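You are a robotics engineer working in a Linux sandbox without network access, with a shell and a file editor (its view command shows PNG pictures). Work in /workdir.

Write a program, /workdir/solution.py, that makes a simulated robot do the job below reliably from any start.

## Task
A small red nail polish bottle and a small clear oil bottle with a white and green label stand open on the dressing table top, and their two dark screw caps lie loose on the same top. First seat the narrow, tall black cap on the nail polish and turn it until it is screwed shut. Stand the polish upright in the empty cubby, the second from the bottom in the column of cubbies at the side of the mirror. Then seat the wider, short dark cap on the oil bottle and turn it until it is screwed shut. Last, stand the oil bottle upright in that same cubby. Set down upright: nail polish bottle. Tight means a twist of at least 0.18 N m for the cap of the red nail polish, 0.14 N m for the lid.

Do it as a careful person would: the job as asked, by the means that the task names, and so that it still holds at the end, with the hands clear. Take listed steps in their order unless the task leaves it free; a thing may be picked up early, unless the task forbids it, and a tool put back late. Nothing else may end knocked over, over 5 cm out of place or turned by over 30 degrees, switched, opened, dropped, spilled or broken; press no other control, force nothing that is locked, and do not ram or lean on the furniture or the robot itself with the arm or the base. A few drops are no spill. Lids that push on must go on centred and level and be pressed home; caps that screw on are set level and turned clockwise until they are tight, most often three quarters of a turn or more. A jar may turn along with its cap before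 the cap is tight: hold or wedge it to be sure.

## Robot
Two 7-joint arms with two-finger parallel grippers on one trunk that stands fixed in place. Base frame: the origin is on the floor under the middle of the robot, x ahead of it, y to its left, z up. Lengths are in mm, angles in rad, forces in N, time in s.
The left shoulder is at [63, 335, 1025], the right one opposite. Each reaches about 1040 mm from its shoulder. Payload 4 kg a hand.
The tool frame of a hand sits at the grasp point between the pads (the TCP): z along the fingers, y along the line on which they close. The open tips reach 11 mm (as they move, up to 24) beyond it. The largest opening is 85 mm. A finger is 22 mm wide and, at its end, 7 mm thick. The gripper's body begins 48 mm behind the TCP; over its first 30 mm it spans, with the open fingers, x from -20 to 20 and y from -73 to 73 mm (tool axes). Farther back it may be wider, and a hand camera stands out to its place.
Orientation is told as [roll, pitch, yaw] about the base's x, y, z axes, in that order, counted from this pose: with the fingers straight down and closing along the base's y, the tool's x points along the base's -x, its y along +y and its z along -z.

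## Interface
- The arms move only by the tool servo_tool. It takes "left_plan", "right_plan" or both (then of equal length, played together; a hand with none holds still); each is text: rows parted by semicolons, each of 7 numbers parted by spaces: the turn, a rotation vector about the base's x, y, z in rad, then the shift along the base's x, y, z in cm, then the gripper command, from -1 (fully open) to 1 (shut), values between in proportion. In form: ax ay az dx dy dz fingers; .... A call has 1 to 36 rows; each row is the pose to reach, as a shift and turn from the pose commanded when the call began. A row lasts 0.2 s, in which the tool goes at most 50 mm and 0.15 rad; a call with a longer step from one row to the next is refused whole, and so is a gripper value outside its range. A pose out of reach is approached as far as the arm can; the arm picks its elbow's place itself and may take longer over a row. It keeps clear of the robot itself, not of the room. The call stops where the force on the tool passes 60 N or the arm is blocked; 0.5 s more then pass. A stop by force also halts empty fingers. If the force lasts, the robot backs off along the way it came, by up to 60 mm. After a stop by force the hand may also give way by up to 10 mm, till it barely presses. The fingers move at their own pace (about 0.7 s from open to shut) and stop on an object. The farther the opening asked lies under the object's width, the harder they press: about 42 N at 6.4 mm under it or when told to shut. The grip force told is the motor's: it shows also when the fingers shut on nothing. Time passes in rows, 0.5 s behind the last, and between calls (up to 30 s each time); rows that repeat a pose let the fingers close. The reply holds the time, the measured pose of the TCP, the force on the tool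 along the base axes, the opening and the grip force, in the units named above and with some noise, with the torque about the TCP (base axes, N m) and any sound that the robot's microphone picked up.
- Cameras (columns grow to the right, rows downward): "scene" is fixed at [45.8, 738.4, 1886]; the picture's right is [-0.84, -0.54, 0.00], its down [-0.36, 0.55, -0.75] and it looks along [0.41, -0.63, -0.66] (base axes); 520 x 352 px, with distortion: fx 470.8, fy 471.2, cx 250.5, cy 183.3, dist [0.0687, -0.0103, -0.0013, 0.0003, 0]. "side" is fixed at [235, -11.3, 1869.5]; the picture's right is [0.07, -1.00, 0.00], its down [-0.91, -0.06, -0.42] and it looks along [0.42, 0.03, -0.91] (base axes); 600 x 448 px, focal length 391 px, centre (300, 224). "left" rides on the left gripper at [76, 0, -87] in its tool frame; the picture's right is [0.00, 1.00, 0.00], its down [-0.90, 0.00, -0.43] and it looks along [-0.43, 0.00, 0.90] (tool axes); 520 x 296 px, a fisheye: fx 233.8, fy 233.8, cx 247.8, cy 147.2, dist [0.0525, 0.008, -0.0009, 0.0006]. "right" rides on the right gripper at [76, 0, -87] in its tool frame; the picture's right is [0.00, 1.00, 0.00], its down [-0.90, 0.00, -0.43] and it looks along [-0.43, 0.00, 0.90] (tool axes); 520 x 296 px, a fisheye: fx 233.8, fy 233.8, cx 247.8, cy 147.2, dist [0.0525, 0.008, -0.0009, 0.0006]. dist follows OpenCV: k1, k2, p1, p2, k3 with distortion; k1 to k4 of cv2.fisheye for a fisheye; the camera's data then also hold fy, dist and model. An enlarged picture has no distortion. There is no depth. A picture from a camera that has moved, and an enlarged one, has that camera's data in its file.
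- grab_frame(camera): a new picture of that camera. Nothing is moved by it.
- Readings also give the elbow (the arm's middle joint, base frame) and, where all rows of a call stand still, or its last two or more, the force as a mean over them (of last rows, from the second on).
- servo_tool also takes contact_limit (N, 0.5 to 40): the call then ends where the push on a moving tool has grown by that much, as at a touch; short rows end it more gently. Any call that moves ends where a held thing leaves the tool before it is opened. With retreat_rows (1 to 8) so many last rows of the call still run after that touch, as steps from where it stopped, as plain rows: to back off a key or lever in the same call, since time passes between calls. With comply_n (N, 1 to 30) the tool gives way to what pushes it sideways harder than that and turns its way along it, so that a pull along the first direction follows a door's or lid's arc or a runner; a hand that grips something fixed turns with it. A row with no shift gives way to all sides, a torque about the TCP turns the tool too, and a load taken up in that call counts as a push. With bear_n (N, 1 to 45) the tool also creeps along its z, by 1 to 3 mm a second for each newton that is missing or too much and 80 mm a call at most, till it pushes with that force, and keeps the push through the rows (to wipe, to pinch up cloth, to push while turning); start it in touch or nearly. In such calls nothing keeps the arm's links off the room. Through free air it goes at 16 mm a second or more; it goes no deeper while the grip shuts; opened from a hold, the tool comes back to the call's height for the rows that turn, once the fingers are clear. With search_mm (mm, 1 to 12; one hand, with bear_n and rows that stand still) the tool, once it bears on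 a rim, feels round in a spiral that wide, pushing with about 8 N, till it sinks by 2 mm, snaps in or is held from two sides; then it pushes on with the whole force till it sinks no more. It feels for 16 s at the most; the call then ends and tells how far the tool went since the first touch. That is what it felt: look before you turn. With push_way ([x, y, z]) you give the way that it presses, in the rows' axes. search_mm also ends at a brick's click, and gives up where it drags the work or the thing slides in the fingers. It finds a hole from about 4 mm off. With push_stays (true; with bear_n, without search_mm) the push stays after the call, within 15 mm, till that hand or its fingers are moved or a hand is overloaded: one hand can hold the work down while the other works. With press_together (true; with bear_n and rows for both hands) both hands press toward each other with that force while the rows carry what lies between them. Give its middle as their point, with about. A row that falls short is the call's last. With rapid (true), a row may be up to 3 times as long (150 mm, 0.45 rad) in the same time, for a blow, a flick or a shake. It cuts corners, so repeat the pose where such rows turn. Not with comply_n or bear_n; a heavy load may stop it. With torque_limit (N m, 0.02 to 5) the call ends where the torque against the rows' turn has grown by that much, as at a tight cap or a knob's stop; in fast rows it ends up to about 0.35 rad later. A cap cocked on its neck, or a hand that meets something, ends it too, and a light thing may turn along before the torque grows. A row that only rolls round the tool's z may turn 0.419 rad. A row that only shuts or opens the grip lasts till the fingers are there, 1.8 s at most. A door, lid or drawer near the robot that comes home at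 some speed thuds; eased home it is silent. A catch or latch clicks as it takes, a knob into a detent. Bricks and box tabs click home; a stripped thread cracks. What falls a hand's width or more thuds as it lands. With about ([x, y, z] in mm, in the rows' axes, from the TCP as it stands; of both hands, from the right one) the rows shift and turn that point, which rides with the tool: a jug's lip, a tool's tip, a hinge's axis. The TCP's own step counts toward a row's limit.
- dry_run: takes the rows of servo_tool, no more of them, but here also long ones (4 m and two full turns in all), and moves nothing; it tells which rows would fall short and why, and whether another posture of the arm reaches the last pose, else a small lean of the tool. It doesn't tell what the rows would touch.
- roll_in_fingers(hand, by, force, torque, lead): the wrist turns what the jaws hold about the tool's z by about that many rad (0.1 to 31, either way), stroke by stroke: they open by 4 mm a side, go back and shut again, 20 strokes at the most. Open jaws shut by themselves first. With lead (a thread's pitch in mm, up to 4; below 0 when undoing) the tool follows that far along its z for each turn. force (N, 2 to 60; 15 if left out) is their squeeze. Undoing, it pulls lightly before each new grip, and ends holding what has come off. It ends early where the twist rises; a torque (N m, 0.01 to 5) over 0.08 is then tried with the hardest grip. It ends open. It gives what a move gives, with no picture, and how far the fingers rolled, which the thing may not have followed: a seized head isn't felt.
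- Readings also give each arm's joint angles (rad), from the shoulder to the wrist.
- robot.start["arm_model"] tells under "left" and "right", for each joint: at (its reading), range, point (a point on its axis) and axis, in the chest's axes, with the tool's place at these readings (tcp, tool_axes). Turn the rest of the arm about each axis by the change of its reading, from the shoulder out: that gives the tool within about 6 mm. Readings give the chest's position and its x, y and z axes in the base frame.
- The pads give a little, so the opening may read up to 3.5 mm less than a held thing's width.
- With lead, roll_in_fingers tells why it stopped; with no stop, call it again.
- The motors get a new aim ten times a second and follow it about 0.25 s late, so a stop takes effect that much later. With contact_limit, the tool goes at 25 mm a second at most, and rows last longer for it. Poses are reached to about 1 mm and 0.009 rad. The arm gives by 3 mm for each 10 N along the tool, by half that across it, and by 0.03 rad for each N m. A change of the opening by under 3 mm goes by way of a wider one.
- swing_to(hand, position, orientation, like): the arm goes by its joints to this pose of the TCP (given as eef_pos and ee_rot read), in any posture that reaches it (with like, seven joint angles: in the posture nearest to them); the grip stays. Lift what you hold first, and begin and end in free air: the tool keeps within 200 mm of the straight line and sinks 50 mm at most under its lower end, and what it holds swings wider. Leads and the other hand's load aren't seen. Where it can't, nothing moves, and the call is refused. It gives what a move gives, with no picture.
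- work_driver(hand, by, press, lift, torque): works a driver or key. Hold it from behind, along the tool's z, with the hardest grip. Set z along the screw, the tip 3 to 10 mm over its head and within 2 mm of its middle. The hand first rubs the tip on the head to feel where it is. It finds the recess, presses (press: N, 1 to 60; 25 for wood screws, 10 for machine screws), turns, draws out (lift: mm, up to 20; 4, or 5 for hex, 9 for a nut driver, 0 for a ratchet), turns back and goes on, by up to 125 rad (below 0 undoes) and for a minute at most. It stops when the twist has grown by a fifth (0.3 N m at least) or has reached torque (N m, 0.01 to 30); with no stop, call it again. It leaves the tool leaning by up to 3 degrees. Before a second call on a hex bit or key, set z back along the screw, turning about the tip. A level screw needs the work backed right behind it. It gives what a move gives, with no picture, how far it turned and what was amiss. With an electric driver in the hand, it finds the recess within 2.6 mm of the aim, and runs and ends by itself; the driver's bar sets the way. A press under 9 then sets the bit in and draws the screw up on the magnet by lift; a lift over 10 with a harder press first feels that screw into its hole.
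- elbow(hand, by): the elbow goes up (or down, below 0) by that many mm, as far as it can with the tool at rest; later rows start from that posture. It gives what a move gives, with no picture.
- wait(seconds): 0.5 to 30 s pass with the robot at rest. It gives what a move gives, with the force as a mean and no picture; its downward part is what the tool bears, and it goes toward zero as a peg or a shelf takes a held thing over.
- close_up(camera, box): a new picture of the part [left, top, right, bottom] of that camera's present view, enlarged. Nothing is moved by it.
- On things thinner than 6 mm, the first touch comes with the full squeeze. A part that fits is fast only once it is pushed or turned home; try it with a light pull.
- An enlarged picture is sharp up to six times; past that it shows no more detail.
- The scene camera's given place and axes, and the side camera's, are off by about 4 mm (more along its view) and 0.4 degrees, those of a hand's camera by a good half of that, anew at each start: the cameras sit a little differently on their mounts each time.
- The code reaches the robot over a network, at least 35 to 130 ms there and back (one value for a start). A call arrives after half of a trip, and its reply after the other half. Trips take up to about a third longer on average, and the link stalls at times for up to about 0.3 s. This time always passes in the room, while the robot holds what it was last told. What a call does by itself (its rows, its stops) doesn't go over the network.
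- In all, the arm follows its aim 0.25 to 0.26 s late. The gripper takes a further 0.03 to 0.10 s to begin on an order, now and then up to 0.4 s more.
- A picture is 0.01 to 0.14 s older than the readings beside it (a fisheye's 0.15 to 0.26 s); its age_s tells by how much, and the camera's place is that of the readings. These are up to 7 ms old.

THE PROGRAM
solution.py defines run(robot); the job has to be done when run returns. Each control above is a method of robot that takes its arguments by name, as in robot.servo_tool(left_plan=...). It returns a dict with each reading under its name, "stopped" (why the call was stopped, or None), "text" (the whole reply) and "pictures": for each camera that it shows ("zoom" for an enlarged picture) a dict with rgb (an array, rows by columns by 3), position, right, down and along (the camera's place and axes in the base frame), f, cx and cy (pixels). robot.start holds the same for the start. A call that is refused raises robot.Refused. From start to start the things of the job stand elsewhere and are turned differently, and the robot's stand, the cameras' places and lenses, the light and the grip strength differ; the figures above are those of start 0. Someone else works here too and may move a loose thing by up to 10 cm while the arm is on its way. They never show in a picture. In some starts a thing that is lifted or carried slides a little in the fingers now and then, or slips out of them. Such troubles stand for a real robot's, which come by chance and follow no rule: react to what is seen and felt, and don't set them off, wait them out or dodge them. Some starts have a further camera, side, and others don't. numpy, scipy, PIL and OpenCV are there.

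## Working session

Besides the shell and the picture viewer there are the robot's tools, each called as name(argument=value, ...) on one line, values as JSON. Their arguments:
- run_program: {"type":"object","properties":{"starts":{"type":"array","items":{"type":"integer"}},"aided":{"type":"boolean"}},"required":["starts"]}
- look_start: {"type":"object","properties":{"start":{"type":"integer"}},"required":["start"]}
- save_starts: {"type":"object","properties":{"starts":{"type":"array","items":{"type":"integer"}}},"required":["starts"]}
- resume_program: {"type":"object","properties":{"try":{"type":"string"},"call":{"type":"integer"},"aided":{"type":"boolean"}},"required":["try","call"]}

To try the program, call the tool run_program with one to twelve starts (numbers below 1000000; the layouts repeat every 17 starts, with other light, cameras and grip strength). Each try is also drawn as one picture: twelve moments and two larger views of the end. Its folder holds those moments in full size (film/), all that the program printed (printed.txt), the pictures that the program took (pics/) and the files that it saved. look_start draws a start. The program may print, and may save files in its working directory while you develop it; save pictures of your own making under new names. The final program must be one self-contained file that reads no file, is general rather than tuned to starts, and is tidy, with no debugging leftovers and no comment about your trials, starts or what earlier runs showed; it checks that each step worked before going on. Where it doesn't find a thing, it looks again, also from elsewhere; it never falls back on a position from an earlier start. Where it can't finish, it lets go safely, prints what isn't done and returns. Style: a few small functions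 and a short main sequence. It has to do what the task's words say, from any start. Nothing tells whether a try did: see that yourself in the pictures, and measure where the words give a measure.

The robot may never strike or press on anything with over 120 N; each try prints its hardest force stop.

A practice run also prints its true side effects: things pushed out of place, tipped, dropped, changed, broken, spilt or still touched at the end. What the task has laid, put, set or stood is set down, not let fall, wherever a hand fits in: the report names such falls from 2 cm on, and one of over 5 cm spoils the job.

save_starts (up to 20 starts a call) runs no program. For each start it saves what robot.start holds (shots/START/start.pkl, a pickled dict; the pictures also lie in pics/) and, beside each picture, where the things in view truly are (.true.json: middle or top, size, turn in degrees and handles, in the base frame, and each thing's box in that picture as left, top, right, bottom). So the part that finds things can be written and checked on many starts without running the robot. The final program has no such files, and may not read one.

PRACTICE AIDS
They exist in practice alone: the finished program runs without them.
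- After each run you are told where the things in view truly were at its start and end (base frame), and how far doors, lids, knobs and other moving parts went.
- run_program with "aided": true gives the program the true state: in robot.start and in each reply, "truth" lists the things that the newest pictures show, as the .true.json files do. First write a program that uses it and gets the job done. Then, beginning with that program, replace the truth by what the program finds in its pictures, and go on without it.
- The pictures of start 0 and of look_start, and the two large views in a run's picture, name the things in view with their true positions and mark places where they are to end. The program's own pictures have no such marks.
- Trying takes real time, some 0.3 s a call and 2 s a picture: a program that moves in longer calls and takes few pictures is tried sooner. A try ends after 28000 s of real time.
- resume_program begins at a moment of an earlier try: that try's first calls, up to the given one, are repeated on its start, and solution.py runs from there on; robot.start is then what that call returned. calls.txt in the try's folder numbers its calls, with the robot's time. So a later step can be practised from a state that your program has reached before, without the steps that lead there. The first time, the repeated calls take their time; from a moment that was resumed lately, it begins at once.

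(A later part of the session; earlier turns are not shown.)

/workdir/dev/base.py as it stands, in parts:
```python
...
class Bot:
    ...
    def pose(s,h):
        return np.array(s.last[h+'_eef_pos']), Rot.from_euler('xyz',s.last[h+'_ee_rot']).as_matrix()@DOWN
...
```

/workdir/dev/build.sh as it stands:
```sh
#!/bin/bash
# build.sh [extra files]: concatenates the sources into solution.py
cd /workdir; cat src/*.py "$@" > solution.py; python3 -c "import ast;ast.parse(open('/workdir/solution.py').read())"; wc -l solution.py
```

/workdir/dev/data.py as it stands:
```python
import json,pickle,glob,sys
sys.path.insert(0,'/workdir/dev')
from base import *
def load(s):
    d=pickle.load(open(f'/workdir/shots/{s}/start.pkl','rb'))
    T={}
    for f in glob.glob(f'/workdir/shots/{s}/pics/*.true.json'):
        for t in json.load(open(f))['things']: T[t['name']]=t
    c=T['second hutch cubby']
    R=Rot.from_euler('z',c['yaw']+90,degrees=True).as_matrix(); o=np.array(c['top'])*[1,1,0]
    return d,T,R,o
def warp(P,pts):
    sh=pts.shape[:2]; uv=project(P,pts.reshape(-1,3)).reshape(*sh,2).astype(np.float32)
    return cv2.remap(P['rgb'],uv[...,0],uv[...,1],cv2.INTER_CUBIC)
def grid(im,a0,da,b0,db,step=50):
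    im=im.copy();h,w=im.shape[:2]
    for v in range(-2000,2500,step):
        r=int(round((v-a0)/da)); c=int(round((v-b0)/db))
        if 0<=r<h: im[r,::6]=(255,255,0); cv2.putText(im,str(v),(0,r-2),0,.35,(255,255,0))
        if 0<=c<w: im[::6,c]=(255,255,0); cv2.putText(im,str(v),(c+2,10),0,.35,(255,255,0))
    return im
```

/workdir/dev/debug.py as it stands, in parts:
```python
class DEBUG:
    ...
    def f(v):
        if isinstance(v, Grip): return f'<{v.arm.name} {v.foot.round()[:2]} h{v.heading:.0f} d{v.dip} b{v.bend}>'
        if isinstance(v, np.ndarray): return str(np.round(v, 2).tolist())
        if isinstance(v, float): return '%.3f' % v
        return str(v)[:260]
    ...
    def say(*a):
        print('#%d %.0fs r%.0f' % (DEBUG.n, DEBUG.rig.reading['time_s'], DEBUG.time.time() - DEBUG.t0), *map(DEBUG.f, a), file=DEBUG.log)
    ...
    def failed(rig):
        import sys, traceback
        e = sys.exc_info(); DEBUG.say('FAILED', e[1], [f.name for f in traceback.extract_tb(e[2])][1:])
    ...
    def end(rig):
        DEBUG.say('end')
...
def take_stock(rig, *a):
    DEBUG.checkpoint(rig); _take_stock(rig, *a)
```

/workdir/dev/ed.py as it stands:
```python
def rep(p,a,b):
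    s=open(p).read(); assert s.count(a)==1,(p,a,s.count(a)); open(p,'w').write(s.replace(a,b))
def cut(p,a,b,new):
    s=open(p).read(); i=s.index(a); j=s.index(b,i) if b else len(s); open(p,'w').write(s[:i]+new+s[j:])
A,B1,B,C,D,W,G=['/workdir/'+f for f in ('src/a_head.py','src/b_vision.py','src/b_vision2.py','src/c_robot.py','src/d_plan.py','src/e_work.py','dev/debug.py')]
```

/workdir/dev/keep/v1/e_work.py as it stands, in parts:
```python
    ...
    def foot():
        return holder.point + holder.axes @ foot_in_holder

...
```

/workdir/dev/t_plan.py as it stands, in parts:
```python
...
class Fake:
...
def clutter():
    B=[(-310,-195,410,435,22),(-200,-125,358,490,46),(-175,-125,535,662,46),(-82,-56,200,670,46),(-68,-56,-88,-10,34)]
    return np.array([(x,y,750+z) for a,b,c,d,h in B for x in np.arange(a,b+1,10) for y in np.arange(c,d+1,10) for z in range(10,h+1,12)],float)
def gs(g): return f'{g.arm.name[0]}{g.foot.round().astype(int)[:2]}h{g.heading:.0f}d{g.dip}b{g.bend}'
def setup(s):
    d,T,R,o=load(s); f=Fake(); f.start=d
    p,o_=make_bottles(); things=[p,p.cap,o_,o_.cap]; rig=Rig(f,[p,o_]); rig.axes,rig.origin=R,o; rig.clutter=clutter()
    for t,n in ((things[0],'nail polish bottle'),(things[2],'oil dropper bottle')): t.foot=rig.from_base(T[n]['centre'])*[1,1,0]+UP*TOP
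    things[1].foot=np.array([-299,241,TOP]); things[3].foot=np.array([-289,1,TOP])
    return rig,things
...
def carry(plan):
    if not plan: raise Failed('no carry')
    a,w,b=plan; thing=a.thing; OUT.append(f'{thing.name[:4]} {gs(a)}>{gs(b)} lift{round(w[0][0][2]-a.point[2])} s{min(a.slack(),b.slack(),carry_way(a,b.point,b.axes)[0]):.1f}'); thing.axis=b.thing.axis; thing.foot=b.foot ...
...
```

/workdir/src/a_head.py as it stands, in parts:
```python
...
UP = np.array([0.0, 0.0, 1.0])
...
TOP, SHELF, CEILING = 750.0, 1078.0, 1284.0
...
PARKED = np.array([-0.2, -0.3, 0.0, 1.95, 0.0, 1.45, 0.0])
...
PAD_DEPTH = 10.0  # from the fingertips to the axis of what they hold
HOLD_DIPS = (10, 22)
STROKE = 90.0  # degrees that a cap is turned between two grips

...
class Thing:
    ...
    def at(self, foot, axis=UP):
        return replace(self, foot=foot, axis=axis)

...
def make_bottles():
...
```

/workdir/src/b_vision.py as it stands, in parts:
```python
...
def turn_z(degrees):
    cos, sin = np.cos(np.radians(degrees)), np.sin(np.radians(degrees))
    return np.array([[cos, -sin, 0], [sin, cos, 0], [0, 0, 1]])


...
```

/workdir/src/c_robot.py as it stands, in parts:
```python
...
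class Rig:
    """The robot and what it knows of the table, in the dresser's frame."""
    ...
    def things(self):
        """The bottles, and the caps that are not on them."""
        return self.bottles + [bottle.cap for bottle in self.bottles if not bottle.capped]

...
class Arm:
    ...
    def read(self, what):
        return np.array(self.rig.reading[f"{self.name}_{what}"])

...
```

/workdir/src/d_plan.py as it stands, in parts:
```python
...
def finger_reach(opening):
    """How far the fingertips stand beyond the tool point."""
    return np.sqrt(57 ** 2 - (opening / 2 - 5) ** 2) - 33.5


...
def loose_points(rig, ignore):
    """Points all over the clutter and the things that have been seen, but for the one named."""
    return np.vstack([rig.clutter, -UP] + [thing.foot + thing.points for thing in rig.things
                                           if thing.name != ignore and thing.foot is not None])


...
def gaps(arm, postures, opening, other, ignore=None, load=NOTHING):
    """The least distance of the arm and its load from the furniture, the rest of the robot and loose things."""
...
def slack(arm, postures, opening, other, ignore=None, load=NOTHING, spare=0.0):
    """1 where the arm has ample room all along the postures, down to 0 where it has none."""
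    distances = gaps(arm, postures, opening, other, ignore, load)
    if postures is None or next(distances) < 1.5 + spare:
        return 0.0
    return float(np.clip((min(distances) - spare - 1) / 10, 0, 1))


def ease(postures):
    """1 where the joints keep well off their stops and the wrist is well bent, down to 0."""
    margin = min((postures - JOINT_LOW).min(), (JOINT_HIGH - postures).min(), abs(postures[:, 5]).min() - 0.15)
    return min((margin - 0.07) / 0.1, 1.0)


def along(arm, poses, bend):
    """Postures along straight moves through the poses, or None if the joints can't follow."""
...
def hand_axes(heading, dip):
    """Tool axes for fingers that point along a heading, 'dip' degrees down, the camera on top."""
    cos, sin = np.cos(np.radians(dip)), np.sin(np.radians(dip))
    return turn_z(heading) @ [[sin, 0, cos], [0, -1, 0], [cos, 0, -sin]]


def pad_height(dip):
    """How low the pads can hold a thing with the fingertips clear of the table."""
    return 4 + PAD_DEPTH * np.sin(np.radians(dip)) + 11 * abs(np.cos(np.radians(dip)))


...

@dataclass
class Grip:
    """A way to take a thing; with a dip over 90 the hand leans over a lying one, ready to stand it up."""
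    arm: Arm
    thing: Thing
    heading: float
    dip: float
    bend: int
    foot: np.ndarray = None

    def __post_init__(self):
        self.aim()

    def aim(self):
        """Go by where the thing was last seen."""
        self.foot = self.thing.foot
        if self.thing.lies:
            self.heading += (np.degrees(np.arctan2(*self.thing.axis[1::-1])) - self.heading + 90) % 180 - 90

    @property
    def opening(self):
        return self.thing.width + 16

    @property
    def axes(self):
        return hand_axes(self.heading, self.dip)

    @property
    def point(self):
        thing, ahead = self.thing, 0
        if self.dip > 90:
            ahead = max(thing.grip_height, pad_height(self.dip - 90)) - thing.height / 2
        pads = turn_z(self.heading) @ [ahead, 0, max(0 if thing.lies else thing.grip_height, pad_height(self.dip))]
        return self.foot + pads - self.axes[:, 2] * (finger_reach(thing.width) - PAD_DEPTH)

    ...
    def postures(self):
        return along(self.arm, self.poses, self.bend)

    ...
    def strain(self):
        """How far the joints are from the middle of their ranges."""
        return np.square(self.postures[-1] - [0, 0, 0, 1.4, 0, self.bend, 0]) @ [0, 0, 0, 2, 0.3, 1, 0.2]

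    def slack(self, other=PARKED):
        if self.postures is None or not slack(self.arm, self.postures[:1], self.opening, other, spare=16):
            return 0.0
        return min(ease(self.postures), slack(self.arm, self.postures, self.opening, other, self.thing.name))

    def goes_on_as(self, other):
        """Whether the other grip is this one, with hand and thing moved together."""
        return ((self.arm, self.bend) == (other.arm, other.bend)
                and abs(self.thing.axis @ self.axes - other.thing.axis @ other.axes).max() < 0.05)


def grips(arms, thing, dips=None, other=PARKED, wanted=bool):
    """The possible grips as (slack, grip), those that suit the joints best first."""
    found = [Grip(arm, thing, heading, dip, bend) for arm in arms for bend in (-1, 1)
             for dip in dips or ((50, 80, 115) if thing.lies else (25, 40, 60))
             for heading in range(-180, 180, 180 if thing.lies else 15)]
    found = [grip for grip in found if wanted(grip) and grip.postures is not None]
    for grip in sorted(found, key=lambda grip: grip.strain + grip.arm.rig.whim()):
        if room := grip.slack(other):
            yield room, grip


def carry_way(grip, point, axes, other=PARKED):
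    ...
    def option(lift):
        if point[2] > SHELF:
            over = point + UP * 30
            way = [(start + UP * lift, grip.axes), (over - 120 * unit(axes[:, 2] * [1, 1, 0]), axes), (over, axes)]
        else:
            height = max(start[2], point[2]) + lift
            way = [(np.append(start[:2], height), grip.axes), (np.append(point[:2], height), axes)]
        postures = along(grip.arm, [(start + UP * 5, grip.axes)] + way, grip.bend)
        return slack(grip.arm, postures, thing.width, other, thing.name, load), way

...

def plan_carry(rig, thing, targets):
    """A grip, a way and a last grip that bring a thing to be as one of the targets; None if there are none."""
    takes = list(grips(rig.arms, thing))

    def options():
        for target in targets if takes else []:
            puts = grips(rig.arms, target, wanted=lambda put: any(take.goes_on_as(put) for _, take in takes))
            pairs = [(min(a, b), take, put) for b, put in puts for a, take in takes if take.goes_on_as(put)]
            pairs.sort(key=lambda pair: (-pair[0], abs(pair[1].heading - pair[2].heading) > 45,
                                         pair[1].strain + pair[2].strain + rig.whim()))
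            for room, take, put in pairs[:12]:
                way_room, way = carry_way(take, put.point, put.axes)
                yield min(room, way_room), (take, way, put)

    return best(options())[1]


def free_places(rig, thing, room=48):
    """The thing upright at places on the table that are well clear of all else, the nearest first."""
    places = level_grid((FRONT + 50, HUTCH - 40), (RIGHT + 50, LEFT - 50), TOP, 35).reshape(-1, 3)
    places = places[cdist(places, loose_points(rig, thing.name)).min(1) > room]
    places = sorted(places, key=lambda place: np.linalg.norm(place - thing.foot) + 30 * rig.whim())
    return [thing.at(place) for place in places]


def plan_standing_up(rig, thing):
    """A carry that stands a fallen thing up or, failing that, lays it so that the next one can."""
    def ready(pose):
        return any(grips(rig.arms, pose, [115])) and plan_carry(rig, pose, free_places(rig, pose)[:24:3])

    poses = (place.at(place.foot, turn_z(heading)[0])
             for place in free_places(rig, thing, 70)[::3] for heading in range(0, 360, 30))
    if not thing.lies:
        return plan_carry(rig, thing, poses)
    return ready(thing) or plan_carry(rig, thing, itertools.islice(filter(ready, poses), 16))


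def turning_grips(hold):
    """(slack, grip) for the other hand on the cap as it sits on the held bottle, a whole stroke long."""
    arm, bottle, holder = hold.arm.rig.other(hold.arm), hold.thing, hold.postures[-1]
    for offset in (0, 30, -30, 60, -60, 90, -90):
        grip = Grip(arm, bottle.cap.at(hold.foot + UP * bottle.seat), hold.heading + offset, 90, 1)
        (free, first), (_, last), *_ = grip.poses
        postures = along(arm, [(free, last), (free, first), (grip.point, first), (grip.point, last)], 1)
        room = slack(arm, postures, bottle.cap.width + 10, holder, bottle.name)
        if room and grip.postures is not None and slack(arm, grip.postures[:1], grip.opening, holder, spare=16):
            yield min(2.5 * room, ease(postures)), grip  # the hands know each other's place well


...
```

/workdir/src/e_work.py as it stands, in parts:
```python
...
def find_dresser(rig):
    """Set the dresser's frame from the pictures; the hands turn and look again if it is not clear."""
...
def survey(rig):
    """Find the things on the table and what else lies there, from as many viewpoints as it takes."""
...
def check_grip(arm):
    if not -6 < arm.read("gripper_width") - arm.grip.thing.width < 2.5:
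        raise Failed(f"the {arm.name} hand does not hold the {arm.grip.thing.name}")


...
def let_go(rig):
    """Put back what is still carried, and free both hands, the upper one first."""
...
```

```bash
cd /workdir && cat > dev/t_ck.py <<'EOF'
import sys; sys.path.insert(0,'/workdir/dev')
from t_plan import *
import pickle
def from_ck(path):
    c=pickle.load(open(path,'rb')); f=Fake(); f.start=c['start']; b=make_bottles(); rig=Rig(f,b)
    for k,v in c['rig'].items(): setattr(rig,k,v)
    rig.reading.update(c['reading']); T={x.name:x for x in b+[x.cap for x in b]}
    for d in c['things']:
        for k,v in d.items(): setattr(T[d['name']],k,v)
    return rig,T
def why(g):
    P=g.postures
    if P is None:
        pts=np.array([p for p,a in g.poses]); ax=np.array([a for p,a in g.poses]); Q=g.arm.postures(pts,ax,g.bend)
        return 'unreach' if Q is None else 'ease %.2f '%ease(Q)+str(Q[[0,-1]].round(2).tolist())
    return 'ease %.2f free %s in %s'%(ease(P),np.round(list(gaps(g.arm,P[:1],g.opening,PARKED)),0),np.round(list(gaps(g.arm,P,g.opening,PARKED,g.thing.name)),0))
if __name__=='__main__':
    rig,T=from_ck(sys.argv[1]); t=T[sys.argv[2]]; print(t.foot,t.axis,len(rig.clutter),rig.origin)
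    for arm in rig.arms:
      for bend in (-1,1):
        for dip in (35,50,65,80,90.1,100,115,130):
          for h in (-180,0):
            g=Grip(arm,t,h,dip,bend); w=why(g)
            if 'unreach' not in w and (g.postures is not None or len(sys.argv)>3): print(gs(g),w)
EOF
export OMP_NUM_THREADS=1; python3 dev/t_ck.py runs/025_start139/ck316.pkl "nail polish"; python3 dev/t_ck.py runs/025_start140/ck424.pkl "oil bottle" all
```

```text
[-228.6  145.8  750. ] [-0.10452846  0.9945219   0.        ] 119 [ 805.63754136 -209.78904692    0.        ]
l[-229  146]h-264d35b-1 ease 1.00 free [ 57. 164.  39.] in [  5. 164.  -1.]
l[-229  146]h-264d50b-1 ease 1.00 free [ 60. 185.  42.] in [  5. 185.  -1.]
l[-229  146]h-264d65b-1 ease 1.00 free [ 65. 207.  47.] in [  6. 207.  -1.]
l[-229  146]h-84d115b-1 ease 0.98 free [ 66. 209.  48.] in [  6. 209.   4.]
l[-229  146]h-84d130b-1 ease 1.00 free [ 61. 188.  40.] in [  5. 188.  -1.]
l[-229  146]h-264d35b1 ease 1.00 free [ 57. 164.  39.] in [  5. 164.  -1.]
l[-229  146]h-264d50b1 ease 1.00 free [ 60. 185.  42.] in [  5. 185.  -1.]
l[-229  146]h-264d65b1 ease 1.00 free [ 65. 207.  47.] in [  6. 207.  -1.]
l[-229  146]h-84d115b1 ease 0.98 free [ 66. 209.  48.] in [  6. 209.   4.]
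l[-229  146]h-84d130b1 ease 1.00 free [ 61. 188.  40.] in [  5. 188.  -1.]
r[-229  146]h-264d35b-1 ease 1.00 free [ 57. 241.  39.] in [  5. 237.  -1.]
r[-229  146]h-264d50b-1 ease 1.00 free [ 60. 238.  42.] in [  5. 234.  -1.]
r[-229  146]h-264d65b-1 ease 1.00 free [ 65. 232.  47.] in [  6. 230.  -1.]
r[-229  146]h-84d115b-1 ease 0.95 free [ 66. 231.  48.] in [  6. 229.   4.]
r[-229  146]h-84d130b-1 ease 1.00 free [ 61. 237.  40.] in [  5. 234.  -1.]
r[-229  146]h-264d35b1 ease 1.00 free [ 57. 241.  39.] in [  5. 237.  -1.]
r[-229  146]h-264d50b1 ease 1.00 free [ 60. 238.  42.] in [  5. 234.  -1.]
r[-229  146]h-264d65b1 ease 1.00 free [ 65. 232.  47.] in [  6. 230.  -1.]
r[-229  146]h-84d115b1 ease 1.00 free [ 66. 231.  48.] in [  6. 229.   4.]
r[-229  146]h-84d130b1 ease 1.00 free [ 61. 237.  40.] in [  5. 234.  -1.]
[-160.4   48.3  750. ] [-0.05233596  0.99862953  0.        ] 805 [ 736.25051765 -212.24846445    0.        ]
l[-160   48]h-267d65b-1 ease -0.05 [[0.84, 1.26, 0.0, 0.21, -2.7, -1.71, 1.5], [0.78, 1.3, 0.0, 0.52, -2.7, -1.37, 1.41]]
l[-160   48]h-267d80b-1 ease -0.71 [[0.7, 1.25, 0.0, 0.15, -2.96, -1.73, 1.63], [0.67, 1.28, 0.0, 0.5, -2.96, -1.36, 1.59]]
l[-160   48]h-87d100b-1 ease -0.93 [[0.68, 1.26, 0.0, 0.13, -2.96, -1.74, -1.49], [0.65, 1.28, 0.0, 0.49, -2.96, -1.36, -1.53]]
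l[-160   48]h-87d115b-1 ease 0.29 free [  2. 173.  98.] in [  2. 173.  83.]
l[-160   48]h-87d130b-1 ease -1.89 [[0.95, 1.41, 0.0, 0.03, -2.44, -1.81, -1.66], [0.86, 1.39, 0.0, 0.47, -2.44, -1.44, -1.85]]
l[-160   48]h-267d65b1 ease -0.05 [[0.84, 1.26, 0.0, 0.21, 0.44, 1.71, -1.64], [0.78, 1.3, 0.0, 0.52, 0.45, 1.37, -1.73]]
l[-160   48]h-267d80b1 ease -0.71 [[0.7, 1.25, 0.0, 0.15, 0.18, 1.73, -1.51], [0.67, 1.28, 0.0, 0.5, 0.18, 1.36, -1.55]]
l[-160   48]h-87d100b1 ease -0.93 [[0.68, 1.26, 0.0, 0.13, 0.18, 1.74, 1.65], [0.65, 1.28, 0.0, 0.49, 0.18, 1.36, 1.61]]
l[-160   48]h-87d115b1 ease 0.29 free [  2. 173.  98.] in [  2. 173.  83.]
l[-160   48]h-87d130b1 ease -1.89 [[0.95, 1.41, 0.0, 0.03, 0.7, 1.81, 1.48], [0.86, 1.39, 0.0, 0.47, 0.7, 1.44, 1.29]]
r[-160   48]h-267d35b-1 ease 1.00 free [  0. 241.  91.] in [  0. 241.  39.]
r[-160   48]h-267d50b-1 ease 1.00 free [  0. 241.  96.] in [  0. 241.  64.]
r[-160   48]h-267d65b-1 ease 1.00 free [  1. 239.  85.] in [  1. 238.  83.]
r[-160   48]h-267d80b-1 ease -0.71 [[0.38, 0.77, -0.0, 1.18, 3.05, -1.04, -2.63], [0.39, 0.96, -0.0, 1.23, 3.03, -0.8, -2.62]]
r[-160   48]h-267d90.1b-1 ease -1.61 [[0.42, 0.91, -0.0, 0.87, -3.14, -1.35, -2.72], [0.42, 1.04, -0.0, 1.02, -3.14, -1.07, -2.72]]
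r[-160   48]h-87d90.1b-1 ease -1.61 [[0.43, 0.99, -0.0, 0.71, 3.14, -1.44, 0.41], [0.43, 1.11, -0.0, 0.88, 3.14, -1.15, 0.41]]
r[-160   48]h-267d100b-1 ease -0.96 [[0.46, 1.22, -0.0, 0.21, -3.07, -1.87, -2.74], [0.45, 1.2, -0.0, 0.69, -3.07, -1.42, -2.77]]
r[-160   48]h-87d100b-1 ease -0.74 [[0.39, 0.8, -0.0, 1.12, 3.05, -1.07, 0.49], [0.4, 0.99, -0.0, 1.17, 3.04, -0.83, 0.51]]
r[-160   48]h-87d115b-1 ease 1.00 free [  2. 239.  98.] in [  2. 237.  83.]
r[-160   48]h-87d130b-1 ease 1.00 free [  0. 241.  93.] in [  0. 240.  63.]
r[-160   48]h-267d35b1 ease 0.33 free [  0. 241.  91.] in [  0. 241.  39.]
r[-160   48]h-267d50b1 ease 1.00 free [  0. 241.  96.] in [  0. 241.  64.]
r[-160   48]h-267d65b1 ease 1.00 free [  1. 239.  85.] in [  1. 238.  83.]
r[-160   48]h-267d80b1 ease 1.00 free [  4. 235.  80.] in [  4. 234.  80.]
r[-160   48]h-267d90.1b1 ease 1.00 free [  5. 232.  86.] in [  5. 232.  73.]
r[-160   48]h-87d90.1b1 ease 1.00 free [  6. 230.  82.] in [  6. 230.  75.]
r[-160   48]h-267d100b1 ease -0.07 [[0.46, 1.22, -0.0, 0.21, 0.07, 1.87, 0.4], [0.45, 1.2, -0.0, 0.69, 0.07, 1.42, 0.38]]
r[-160   48]h-87d100b1 ease 1.00 free [  4. 234.  89.] in [  4. 233.  77.]
r[-160   48]h-87d115b1 ease 1.00 free [  2. 239.  98.] in [  2. 237.  83.]
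r[-160   48]h-87d130b1 ease 1.00 free [  0. 241.  93.] in [  0. 240.  63.]
```

```bash
cd /workdir && cat > /tmp/a.py <<'EOF'
import sys; sys.path.insert(0,'/workdir/dev')
from t_ck import *
rig,T=from_ck('runs/025_start139/ck316.pkl'); t=T['nail polish']
print(rig.clutter[cdist(rig.clutter,[t.foot])[:,0]<120])
takes=list(grips(rig.arms,t)); print([(round(r,2),gs(g)) for r,g in takes])
for target in free_places(rig,t)[:24:3]:
    puts=list(grips(rig.arms,target,wanted=lambda put:any(k.goes_on_as(put) for _,k in takes)))
    print(target.foot,[(round(r,1),gs(g)[-11:]) for r,g in puts][:6])
    for _,put in puts[:2]:
        for _,take in takes:
            if take.goes_on_as(put):
                load=(t.points+take.foot-take.point)@take.axes
                for lift in (30,105):
                    h=max(take.point[2],put.point[2])+lift
                    way=[(np.append(take.point[:2],h),take.axes),(np.append(put.point[:2],h),put.axes)]
                    P=along(take.arm,[(take.point+UP*5,take.axes)]+way,take.bend)
                    print('    ',gs(take),gs(put),lift,None if P is None else np.round(list(gaps(take.arm,P,t.width,PARKED,t.name,load))))
EOF
OMP_NUM_THREADS=1 python3 /tmp/a.py
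```

```text
[]
[(0.25, 'l[-229  146]h-84d115b1'), (0.25, 'r[-229  146]h-84d115b1'), (0.25, 'l[-229  146]h-84d115b-1'), (0.25, 'r[-229  146]h-84d115b-1')]
[-214.  177.  750.] []
[-249.  177.  750.] []
[-179.  142.  750.] []
[-284.  177.  750.] []
[-214.   72.  750.] []
[-179.  212.  750.] []
[-144.  212.  750.] []
[-214.   37.  750.] []
```

```bash
cd /workdir && cat > dev/t_lie.py <<'EOF'
import sys; sys.path.insert(0,'/workdir/dev')
from t_plan import *
def case(i):
    R=np.random.default_rng(i); s=R.integers(17); rig,things=setup(s); k=R.choice([0,0,0,1,2,2,3]); t=things[k]; near=t.foot
    if k in (0,2) and R.random()<0.7: t.capped=t.tight=True
    if k>1: things[0].capped=True; things[0].foot=np.array([-17,45,SHELF])
    while True:
        t.foot=np.array([R.uniform(-345,-110),R.uniform(-90,330),TOP]) if t.capped else near+np.append(R.normal(size=2)*50,0)
        h=round(R.uniform(0,360)); t.axis=turn_z(h)[:,0]
        if cdist(t.foot+t.points,loose_points(rig,t.name)).min()>6 and t.foot[0]>-355 and t.foot[1]>-105 and t.foot[0]<-100: break
    return rig,t,f'{i} L{s} {t.name}{"+"*t.capped} {t.foot.round()[:2]} h{h}'
if __name__=='__main__':
  for i in (range(int(sys.argv[1]),int(sys.argv[2])) if sys.argv[1]!='l' else map(int,sys.argv[2:])):
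    rig,t,head=case(i); t0=time.time(); OUT.clear()
    try:
        for _ in range(4):
            if t.lies: carry(plan_standing_up(rig,t))
        print(head,len(OUT),'LIES'*int(t.lies),[o.split()[-1] for o in OUT],'t%.0f'%(time.time()-t0),flush=True)
    except Failed as e: print(head,'FAILED',len(OUT),len(list(grips(rig.arms,t))),'t%.0f'%(time.time()-t0),flush=True)
EOF
export OMP_NUM_THREADS=1; (timeout 560 python3 dev/t_lie.py 0 60 > /tmp/l0.txt &  timeout 560 python3 dev/t_lie.py 60 120 > /tmp/l1.txt; wait); cat /tmp/l0.txt /tmp/l1.txt | wc -l; cat /tmp/l0.txt /tmp/l1.txt | grep -E "FAILED|LIES"
```

```text
120
3 L13 nail polish+ [-157.  155.] h34 FAILED 0 8 t5
12 L10 nail polish [-236.  281.] h41 FAILED 0 0 t0
19 L10 nail polish [-155.  282.] h112 FAILED 0 0 t0
34 L1 nail polish [-186.  281.] h324 FAILED 0 0 t0
35 L1 nail polish+ [-125.  308.] h35 FAILED 0 2 t5
40 L9 oil bottle+ [-124.  -65.] h249 FAILED 0 0 t0
42 L1 oil bottle+ [-143.  203.] h34 FAILED 0 5 t7
68 L8 tall cap [-233.  281.] h47 FAILED 0 0 t0
70 L10 nail polish [-130.  290.] h267 FAILED 0 0 t0
71 L16 nail polish+ [-166.  177.] h74 FAILED 0 6 t6
88 L8 nail polish [-297.  160.] h238 FAILED 0 0 t0
112 L3 nail polish [-243.  224.] h28 FAILED 0 1 t16
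115 L10 oil bottle+ [-217.  255.] h0 FAILED 0 4 t6
116 L4 nail polish [-172.  250.] h114 FAILED 0 0 t0
```

```bash
cd /workdir && cat > /tmp/a.py <<'EOF'
import sys; sys.path.insert(0,'/workdir/dev')
from t_lie import *
from t_ck import why
for i in (3,12,19,34,35,40,42,68,70,71,88,112,115,116):
    rig,t,head=case(i); print(head, 'base',(rig.axes@t.foot+rig.origin).round()[:2],'yaw %.0f'%np.degrees(np.arctan2(rig.axes[1,0],rig.axes[0,0])))
    out=[]
    for arm in rig.arms:
        for dip in (20,35,50,65,80,100,115,130,150):
          for h in (-180,0):
            gg=[g for g in (Grip(arm,t,h,dip,b) for b in (-1,1)) if g.postures is not None]
            if gg:
                g=gg[0]; a=np.array(list(gaps(g.arm,g.postures[:1],g.opening,PARKED))); b=np.array(list(gaps(g.arm,g.postures,g.opening,PARKED,t.name)))
                out.append(f'{arm.name[0]}{"+" if turn_z(g.heading)[:,0]@t.axis>0 else "-"}{dip}:'+('OK' if g.slack() else 'F' if a[0]<17.5 or b[0]<1.5 else 'L'))
    print('     ',' '.join(out))
EOF
OMP_NUM_THREADS=1 python3 /tmp/a.py
```

```text
3 L13 nail polish+ [-157.  155.] h34 base [732.   8.] yaw -45
      l+20:F l+35:OK l+50:OK l+65:OK l+80:F l-100:OK l-115:OK l-130:OK l-150:F r+20:F r+35:OK r+50:OK r+65:OK r+80:F r-100:OK r-115:OK r-130:OK r-150:F
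12 L10 nail polish [-236.  281.] h41 base [837. 224.] yaw -45
      l+20:F l+35:OK l+65:OK l-150:F
19 L10 nail polish [-155.  282.] h112 base [895. 167.] yaw -45
      
34 L1 nail polish [-186.  281.] h324 base [872. 118.] yaw -45
      
35 L1 nail polish+ [-125.  308.] h35 base [934.  94.] yaw -45
      l+20:F l+50:OK l-130:OK l-150:F
40 L9 oil bottle+ [-124.  -65.] h249 base [ 645. -196.] yaw 0
      r-20:F r-35:F r-50:F r-65:F r+80:F r-80:F r+100:F r-100:F r+115:F r-115:F r+130:F r+150:F
42 L1 oil bottle+ [-143.  203.] h34 base [847.  33.] yaw -45
      l+20:F l+35:OK l+50:OK l+65:OK l-115:OK l-130:OK l-150:F r+20:F r+35:OK r+50:OK r-130:OK r-150:F
68 L8 tall cap [-233.  281.] h47 base [ 556. -272.] yaw -45
      l+20:F l+35:L l+50:L l+65:L l-115:L l-130:L l-150:F r+80:L r+100:OK r+115:F
70 L10 nail polish [-130.  290.] h267 base [918. 156.] yaw -45
      r-20:F r+150:F
71 L16 nail polish+ [-166.  177.] h74 base [741.  30.] yaw -45
      l+20:F l+35:OK l+50:OK l+65:OK l+80:OK l-115:OK l-130:OK l-150:F r+20:F r+35:OK r+65:OK r+80:OK
88 L8 nail polish [-297.  160.] h238 base [ 425. -313.] yaw -45
      l-35:L l-50:L l-65:L l+115:L l+130:L r-100:OK r-115:L r-130:F
112 L3 nail polish [-243.  224.] h28 base [791. 118.] yaw -45
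      l+20:F l+35:L l+65:OK l+80:OK r+20:F r+35:L r-150:F
115 L10 oil bottle+ [-217.  255.] h0 base [832. 193.] yaw -45
      l+20:F l+35:OK l+50:OK l+65:OK l-115:OK l-130:OK l-150:F
116 L4 nail polish [-172.  250.] h114 base [789.  87.] yaw -45
      r+20:F r+35:F r+50:F r-130:F r-150:F
```

```bash
cd /workdir && for d in runs/0{1[5-9],2}*_start*; do [ -f $d/log.txt ] || continue; n=$(grep -c -E "FAILED.*(left the tool|does not hold|not set down)" $d/log.txt); x=$(grep -c DROP $d/log.txt); if [ $n -gt $x ]; then echo "$d n=$n drops=$x $(tail -2 $d/log.txt | head -1 | cut -c1-70)"; grep -E "FAILED.*(left the tool|does not hold|not set down)" $d/log.txt | sed -E 's/stopped in row ([0-9]+).*measured one/row \1/' | cut -c1-170 | head -4 | sed 's/^/      /'; fi; done 2>/dev/null | head -120; ls -d runs/0{1[5-9],2}*_start* | wc -l
```

```text
runs/015_start13 n=1 drops=0 #23 47s r50 look5 right nail polish 0.768 [-219.2, 122.4, 750.0] moved
      #25 52s r53 FAILED the right hand does not hold the nail polish ['screw_shut', 'arrange', 'carry', 'grasp', 'check_grip']
runs/016_start13 n=1 drops=0 #279 512s r567 done stand the oil bottle in the cubby
      #121 217s r244 FAILED the right hand was stopped: row 7 ['shelve', 'carry', 'follow', 'move']
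runs/019_start105 n=1 drops=0 #234 441s r658 FAILED the right arm found no free way ['take_stock', '
      #155 290s r417 FAILED the right hand does not hold the nail polish ['shelve', 'carry', 'follow', 'check_grip']
runs/019_start106 n=1 drops=0 #304 574s r895 done see both bottles stand and clear the hands
      #33 72s r100 FAILED the right hand was stopped: row 9 ['screw_shut', 'arrange', 'carry', 'follow', 'move']
runs/019_start108 n=1 drops=0 #410 725s r1050 FAILED no way to carry the nail polish ['screw_shut', 
      #107 249s r461 FAILED the right hand does not hold the tall cap ['screw_shut', 'tighten', 'regrip', 'check_grip']
runs/019_start15 n=2 drops=0 #456 880s r1252 done see both bottles stand and clear the hands
      #287 522s r831 FAILED the left hand was stopped: row 10 ['screw_shut', 'seat', 'follow', 'move']
      #328 617s r965 FAILED the left hand was stopped: row 4 ['take_stock', 'take_stock', 'carry', 'follow', 'move']
runs/022_start102 n=2 drops=0 #362 721s r1272 done see the nail polish stand beside it
      #148 260s r513 FAILED the left hand was stopped: row 9 ['screw_shut', 'seat', 'follow', 'move']
      #190 367s r695 FAILED the left hand was stopped: row 5 ['take_stock', 'take_stock', 'carry', 'follow', 'move']
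runs/022_start112 n=1 drops=0 #394 791s r1374 done see the nail polish stand beside it
      #109 274s r542 FAILED the left hand does not hold the tall cap ['screw_shut', 'tighten', 'regrip', 'check_grip']
runs/022_start13 n=1 drops=0 #295 576s r1106 done see the nail polish stand beside it
      #32 87s r182 FAILED the right hand does not hold the nail polish ['screw_shut', 'arrange', 'carry', 'follow', 'check_grip']
runs/023_start118 n=1 drops=0 #312 616s r906 done see the nail polish stand beside it
      #32 67s r93 FAILED the right hand does not hold the nail polish ['screw_shut', 'grasp', 'check_grip']
runs/023_start122 n=2 drops=0 #377 742s r1104 done see the nail polish stand beside it
      #67 153s r263 FAILED the left hand was stopped: row 8 ['screw_shut', 'arrange', 'carry', 'follow', 'move']
      #129 300s r480 FAILED the left hand was stopped: row 1 ['screw_shut', 'arrange', 'carry', 'follow', 'move']
runs/024_start1006 n=1 drops=0 #361 748s r1082 done see the nail polish stand beside it
      #207 438s r728 FAILED the right hand does not hold the nail polish ['shelve', 'carry', 'follow', 'check_grip']
runs/025_start136 n=3 drops=2 #531 1050s r1727 done see the nail polish stand beside it
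      #118 216s r368 FAILED the right hand does not hold the nail polish ['shelve', 'carry', 'follow', 'check_grip']
      #151 305s r492 FAILED the right hand does not hold the nail polish ['take_stock', 'take_stock', 'carry', 'grasp', 'check_grip']
      #431 781s r1292 FAILED the left hand does not hold the oil bottle ['shelve', 'carry', 'follow', 'check_grip']
runs/025_start139 n=2 drops=1 #428 1045s r1793 FAILED no way was found to bring the things to where 
      #34 88s r179 FAILED the left hand does not hold the nail polish ['screw_shut', 'arrange', 'carry', 'follow', 'follow', 'check_grip']
      #293 540s r757 FAILED the right hand does not hold the nail polish ['shelve', 'carry', 'follow', 'check_grip']
runs/025_start141 n=3 drops=2 #638 1147s r1894 done see the nail polish stand beside it
      #238 416s r675 FAILED the right hand does not hold the nail polish ['shelve', 'carry', 'follow', 'check_grip']
      #518 860s r1513 FAILED the left hand does not hold the oil bottle ['shelve', 'carry', 'follow', 'check_grip']
      #547 938s r1630 FAILED the right hand does not hold the oil bottle ['take_stock', 'take_stock', 'carry', 'grasp', 'check_grip']
runs/025_start146 n=3 drops=0 #466 1543s r2889 FAILED the nail polish was not found ['take_stock', '
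      #72 183s r362 FAILED the left hand was stopped: row 4 ['screw_shut', 'arrange', 'carry', 'follow', 'follow', 'move']
      #108 271s r482 FAILED the left hand does not hold the nail polish ['take_stock', 'take_stock', 'carry', 'follow', 'follow', 'check_grip']
      #168 432s r720 FAILED the left hand was stopped: row 9 ['screw_shut', 'arrange', 'carry', 'follow', 'follow', 'move']
runs/025_start147 n=3 drops=2 #519 992s r1661 done see the nail polish stand beside it
      #132 224s r388 FAILED the right hand does not hold the nail polish ['shelve', 'carry', 'follow', 'check_grip']
      #203 414s r657 FAILED the right hand was stopped: row 5 ['take_stock', 'take_stock', 'carry', 'follow', 'follow', 'move']
      #466 859s r1452 FAILED the right hand does not hold the oil bottle ['shelve', 'carry', 'follow', 'check_grip']
79
```

```bash
cd /workdir && cat > /tmp/e.py <<'EOF'
import sys; sys.path.insert(0,'/workdir/dev')
from ed import *
cut(D,'@dataclass\nclass Grip:','    @property\n    def poses(self):','''@dataclass
class Grip:
    """A way to take a thing; with a dip over 90 the hand leans over a lying one, ready to stand it up."""
    arm: Arm
    thing: Thing
    heading: float
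    dip: float
    bend: int
    roll: float = 0.0  # degrees that the hand leans round the thing's axis

    def __post_init__(self):
        self.aim()

    def aim(self):
        """Go by where the thing was last seen; a lying one is taken by its sides or by its ends."""
        thing, ahead = self.thing, 0
        if thing.lies:
            self.heading += (np.degrees(np.arctan2(*thing.axis[1::-1])) - self.heading + 45) % 90 - 45
        self.foot, self.axes = thing.foot, hand_axes(self.heading, self.dip)
        self.by_ends = abs(thing.axis @ self.axes[:, 1]) > 0.7
        self.span = thing.height if self.by_ends else thing.width
        self.opening = self.span + 16
        self.axes = cv2.Rodrigues(thing.axis * np.radians(self.roll))[0] @ self.axes
        if self.dip > 90 and not self.by_ends:
            ahead = max(thing.grip_height, pad_height(self.dip - 90)) - thing.height / 2
        height = max(0 if thing.lies else thing.grip_height, pad_height(self.dip)) + abs(self.roll) * 0.38
        self.reach = (turn_z(self.heading) @ [ahead, 0, height]
                      - self.axes[:, 2] * (finger_reach(self.span) - PAD_DEPTH))

    @property
    def point(self):
        return self.foot + self.reach

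''')
rep(D,'''        """How far the joints are from the middle of their ranges."""
        return np.square(self.postures[-1] - [0, 0, 0, 1.4, 0, self.bend, 0]) @ [0, 0, 0, 2, 0.3, 1, 0.2]
''','''        """How far the joints are from the middle of their ranges, and how odd the grip is."""
        return (np.square(self.postures[-1] - [0, 0, 0, 1.4, 0, self.bend, 0]) @ [0, 0, 0, 2, 0.3, 1, 0.2]
                + abs(self.roll) + 5 * self.by_ends)
''')
cut(D,'    found = [Grip(arm, thing, heading, dip, bend) for arm in arms','    for grip in sorted(found','''    step, usual, rolls = (90, LYING_DIPS, (0, -12, 12)) if thing.lies else (15, STANDING_DIPS, (0,))
    found = [Grip(arm, thing, heading, dip, bend, roll) for arm in arms for bend in (-1, 1)
             for dip in dips or usual for heading in range(-180, 180, step) for roll in rolls]
    found = [grip for grip in found if grip.opening < 85 and wanted(grip) and grip.postures is not None]
''')
rep(A,'HOLD_DIPS = (10, 22)\n','HOLD_DIPS, STANDING_DIPS, LYING_DIPS = (10, 22), (25, 40, 60), (35, 50, 65, 80, 100, 115, 130)\n')
rep(D,'slack(grip.arm, postures, thing.width, other, thing.name, load)','slack(grip.arm, postures, grip.span, other, thing.name, load)')
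rep(W,'arm.read("gripper_width") - arm.grip.thing.width','arm.read("gripper_width") - arm.grip.span')
rep(D,'''def plan_carry(rig, thing, targets):''','''def plan_carry(rig, thing, targets, wanted=bool):''')
rep(D,'''    takes = list(grips(rig.arms, thing))
''','''    takes = list(grips(rig.arms, thing, wanted=wanted))
''')
rep(D,'''            puts = grips(rig.arms, target, wanted=lambda put: any(take.goes_on_as(put) for _, take in takes))
''','''            puts = grips(rig.arms, target,
                         wanted=lambda put: not put.roll and any(take.goes_on_as(put) for _, take in takes))
''')
cut(D,'    def ready(pose):','def turning_grips','''    def ready(pose, most_roll=0):
        return plan_carry(rig, pose, free_places(rig, pose)[:24:3],
                          lambda grip: grip.dip > 110 and grip.axes[:, 2] @ pose.axis < -0.2 and abs(grip.roll) <= most_roll)

    poses = (place.at(place.foot, turn_z(heading)[0])
             for place in free_places(rig, thing, 70)[::3] for heading in range(0, 360, 30))
    if not thing.lies:
        return plan_carry(rig, thing, poses)
    return ready(thing, 90) or plan_carry(rig, thing, filter(ready, poses))


''')
EOF
python3 /tmp/e.py; export OMP_NUM_THREADS=1; (timeout 560 python3 dev/t_lie.py l 3 12 19 34 35 40 42 > /tmp/l0.txt &  timeout 560 python3 dev/t_lie.py l 68 70 71 88 112 115 116 > /tmp/l1.txt; wait); cat /tmp/l0.txt /tmp/l1.txt
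```

```text
3 L13 nail polish+ [-157.  155.] h34 2  ['s1.0', 's1.0'] t9
12 L10 nail polish [-236.  281.] h41 2  ['s1.0', 's1.0'] t6
19 L10 nail polish [-155.  282.] h112 2  ['s1.0', 's1.0'] t1
34 L1 nail polish [-186.  281.] h324 2  ['s1.0', 's1.0'] t1
35 L1 nail polish+ [-125.  308.] h35 2  ['s1.0', 's1.0'] t19
40 L9 oil bottle+ [-124.  -65.] h249 FAILED 0 0 t0
42 L1 oil bottle+ [-143.  203.] h34 2  ['s1.0', 's1.0'] t15
68 L8 tall cap [-233.  281.] h47 2  ['s0.8', 's1.0'] t43
70 L10 nail polish [-130.  290.] h267 2  ['s0.4', 's1.0'] t34
71 L16 nail polish+ [-166.  177.] h74 2  ['s1.0', 's1.0'] t1
88 L8 nail polish [-297.  160.] h238 2  ['s1.0', 's1.0'] t2
112 L3 nail polish [-243.  224.] h28 FAILED 0 30 t42
115 L10 oil bottle+ [-217.  255.] h0 2  ['s1.0', 's1.0'] t12
116 L4 nail polish [-172.  250.] h114 2  ['s1.0', 's1.0'] t1
```

```bash
cd /workdir && cat > /tmp/a.py <<'EOF'
import sys; sys.path.insert(0,'/workdir/dev')
from t_lie import *
rig,t,head=case(112); print(head)
takes=list(grips(rig.arms,t)); print([(round(r,2),gs(g)[0]+gs(g).split(']')[1],g.roll) for r,g in takes])
n=0
for place in free_places(rig,t,70)[::3]:
  row=''
  for heading in range(0,360,30):
    pose=place.at(place.foot,turn_z(heading)[0])
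    a=any(grips(rig.arms,pose,wanted=lambda grip: grip.dip > 110 and grip.axes[:, 2] @ pose.axis < -0.2 and not grip.roll))
    b=any(grips(rig.arms,pose,wanted=lambda put: not put.roll and any(k.goes_on_as(put) for _,k in takes)))
    row+='.rpB'[a+2*b]
  print(place.foot,row)
EOF
OMP_NUM_THREADS=1 python3 /tmp/a.py
```

```text
112 L3 nail polish [-243.  224.] h28
[(1.0, 'lh28d65b1', 0), (1.0, 'lh28d80b1', 0), (1.0, 'lh28d65b1', 12), (0.82, 'lh28d35b-1', 12), (1.0, 'lh28d65b1', -12), (1.0, 'lh28d80b1', 12), (1.0, 'lh28d80b1', -12), (0.91, 'rh28d50b1', 12), (np.float64(0.06), 'lh28d50b1', -12), (0.92, 'rh-152d130b1', 12), (np.float64(0.06), 'lh-152d130b-1', -12), (np.float64(0.06), 'lh-152d130b1', -12), (np.float64(0.06), 'lh28d50b-1', -12), (1.0, 'lh-152d115b1', -12), (1.0, 'lh-152d115b1', 12), (0.82, 'rh28d35b-1', 12), (0.82, 'rh28d35b1', 12), (1.0, 'rh28d65b1', 12), (1.0, 'lh-152d115b-1', -12), (1.0, 'lh-152d115b-1', 12), (1.0, 'rh-152d115b1', 12), (0.92, 'rh-152d130b-1', 12), (0.91, 'rh28d50b-1', 12), (1.0, 'lh28d65b-1', -12), (1.0, 'lh28d65b-1', 12), (np.float64(0.67), 'lh-152d100b-1', 12), (0.82, 'lh28d35b1', 12), (np.float64(0.69), 'lh-152d100b-1', -12), (1.0, 'rh-152d115b-1', 12), (1.0, 'rh28d65b-1', 12)]
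[-214.  212.  750.] pp.r.rrr.ppp
[-214.  177.  750.] pp.r.rrr.ppp
[-179.  247.  750.] pp.rr.r..ppp
[-179.  142.  750.] pp.rr.rr.ppp
[-179.  107.  750.] pp.rrrrr.ppp
[-144.   72.  750.] pp..rr.r..pp
[-179.    2.  750.] ppprrrrrrppp
[-179.  -33.  750.] ppprrrrrrppp
[-179.  -68.  750.] ppprrrrrrppp
[-319.  527.  750.] ....rr...ppp
[-319.  562.  750.] ....rr....pp
[-319.  597.  750.] ...........p
```

```bash
cd /workdir && cat > /tmp/e.py <<'EOF'
import sys; sys.path.insert(0,'/workdir/dev')
from ed import *
cut(D,'def plan_standing_up','def turning_grips','''def plan_standing_up(rig, thing):
    """A carry that stands a fallen thing up or, failing that, lays it so that the next one can."""
    def ready(pose):
        return plan_carry(rig, pose, free_places(rig, pose)[:36:3], lambda grip: pose.axis @ grip.axes[:, 2] < -0.3)

    poses = (place.at(place.foot, turn_z(heading)[0])
             for place in free_places(rig, thing, 56)[::2] for heading in range(0, 360, 30))
    if not thing.lies:
        return plan_carry(rig, thing, poses)
    return ready(thing) or plan_carry(rig, thing, filter(ready, poses))


''')
EOF
python3 /tmp/e.py; export OMP_NUM_THREADS=1; (timeout 570 python3 dev/t_lie.py l 112 3 12 35 42 68 70 115 $(seq 120 160) > /tmp/l0.txt &  timeout 570 python3 dev/t_lie.py 160 220 > /tmp/l1.txt; wait); head -8 /tmp/l0.txt; cat /tmp/l0.txt /tmp/l1.txt | wc -l; cat /tmp/l0.txt /tmp/l1.txt | grep -E "FAILED|LIES|t[0-9][0-9]"
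```

```text
112 L3 nail polish [-243.  224.] h28 2  ['s1.0', 's1.0'] t20
3 L13 nail polish+ [-157.  155.] h34 2  ['s1.0', 's1.0'] t10
12 L10 nail polish [-236.  281.] h41 2  ['s1.0', 's1.0'] t23
35 L1 nail polish+ [-125.  308.] h35 2  ['s1.0', 's1.0'] t41
42 L1 oil bottle+ [-143.  203.] h34 2  ['s1.0', 's1.0'] t31
68 L8 tall cap [-233.  281.] h47 2  ['s0.8', 's0.4'] t250
70 L10 nail polish [-130.  290.] h267 2  ['s0.4', 's1.0'] t123
115 L10 oil bottle+ [-217.  255.] h0 2  ['s1.0', 's1.0'] t19
84
112 L3 nail polish [-243.  224.] h28 2  ['s1.0', 's1.0'] t20
3 L13 nail polish+ [-157.  155.] h34 2  ['s1.0', 's1.0'] t10
12 L10 nail polish [-236.  281.] h41 2  ['s1.0', 's1.0'] t23
35 L1 nail polish+ [-125.  308.] h35 2  ['s1.0', 's1.0'] t41
42 L1 oil bottle+ [-143.  203.] h34 2  ['s1.0', 's1.0'] t31
68 L8 tall cap [-233.  281.] h47 2  ['s0.8', 's0.4'] t250
70 L10 nail polish [-130.  290.] h267 2  ['s0.4', 's1.0'] t123
115 L10 oil bottle+ [-217.  255.] h0 2  ['s1.0', 's1.0'] t19
127 L8 nail polish+ [-207.  313.] h293 2  ['s1.0', 's1.0'] t17
129 L9 nail polish+ [-134.  285.] h279 2  ['s1.0', 's1.0'] t10
162 L9 nail polish+ [-193.  252.] h2 2  ['s1.0', 's0.7'] t11
193 L10 tall cap [-298.  274.] h47 2  ['s1.0', 's1.0'] t12
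205 L9 short cap [-195.   95.] h69 2  ['s0.2', 's0.4'] t296
```

```bash
cd /workdir && cat > dev/x_lay.py <<'EOF'


def run(robot):
    polish, oil = make_bottles(); rig = Rig(robot, [polish, oil]); find_dresser(rig); take_stock(rig)
    R = np.random.default_rng(int(abs(rig.origin[0]) * 100))
    for thing in (polish, oil, polish.cap, oil.cap):
        for kind in ('ends', 'roll'):
            try:
                if not thing.lies:
                    heads = R.permutation(np.arange(0, 360, 30))
                    carry(plan_carry(rig, thing, (p.at(p.foot, turn_z(h)[0]) for p in free_places(rig, thing, 70)[:20:2] for h in heads)))
                wanted = (lambda g: g.by_ends and not g.roll) if kind == 'ends' else (lambda g: g.roll and not g.by_ends)
                if not any(grips(rig.arms, thing, wanted=wanted)): DEBUG.say('KIND none', kind, thing.name); continue
                heads = R.permutation(np.arange(0, 360, 30))
                plan = kind == 'roll' and plan_carry(rig, thing, free_places(rig, thing)[:24:3], wanted)
                plan = plan or plan_carry(rig, thing, (p.at(p.foot, turn_z(h)[0]) for p in free_places(rig, thing, 70)[:20:2] for h in heads), wanted)
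                DEBUG.say('KIND', kind, thing.name, plan and plan[0].roll)
                carry(plan); DEBUG.say('KIND OK', kind, thing.name)
            except Failed as why:
                DEBUG.failed(rig); let_go(rig)
                try: survey(rig)
                except Failed: DEBUG.failed(rig); return
        try:
            for _ in range(3):
                if not thing.upright: carry(plan_standing_up(rig, thing))
        except Failed as why:
            DEBUG.failed(rig); let_go(rig)
            try: survey(rig)
            except Failed: DEBUG.failed(rig); return
    DEBUG.end(rig)
EOF
sed -i 's/d{v.dip} b{v.bend}>/d{v.dip} b{v.bend}{" roll" * bool(v.roll)}{" ends" * bool(v.by_ends)}>/' dev/debug.py; dev/build.sh dev/debug.py dev/x_lay.py
```

```text
1353 solution.py
```

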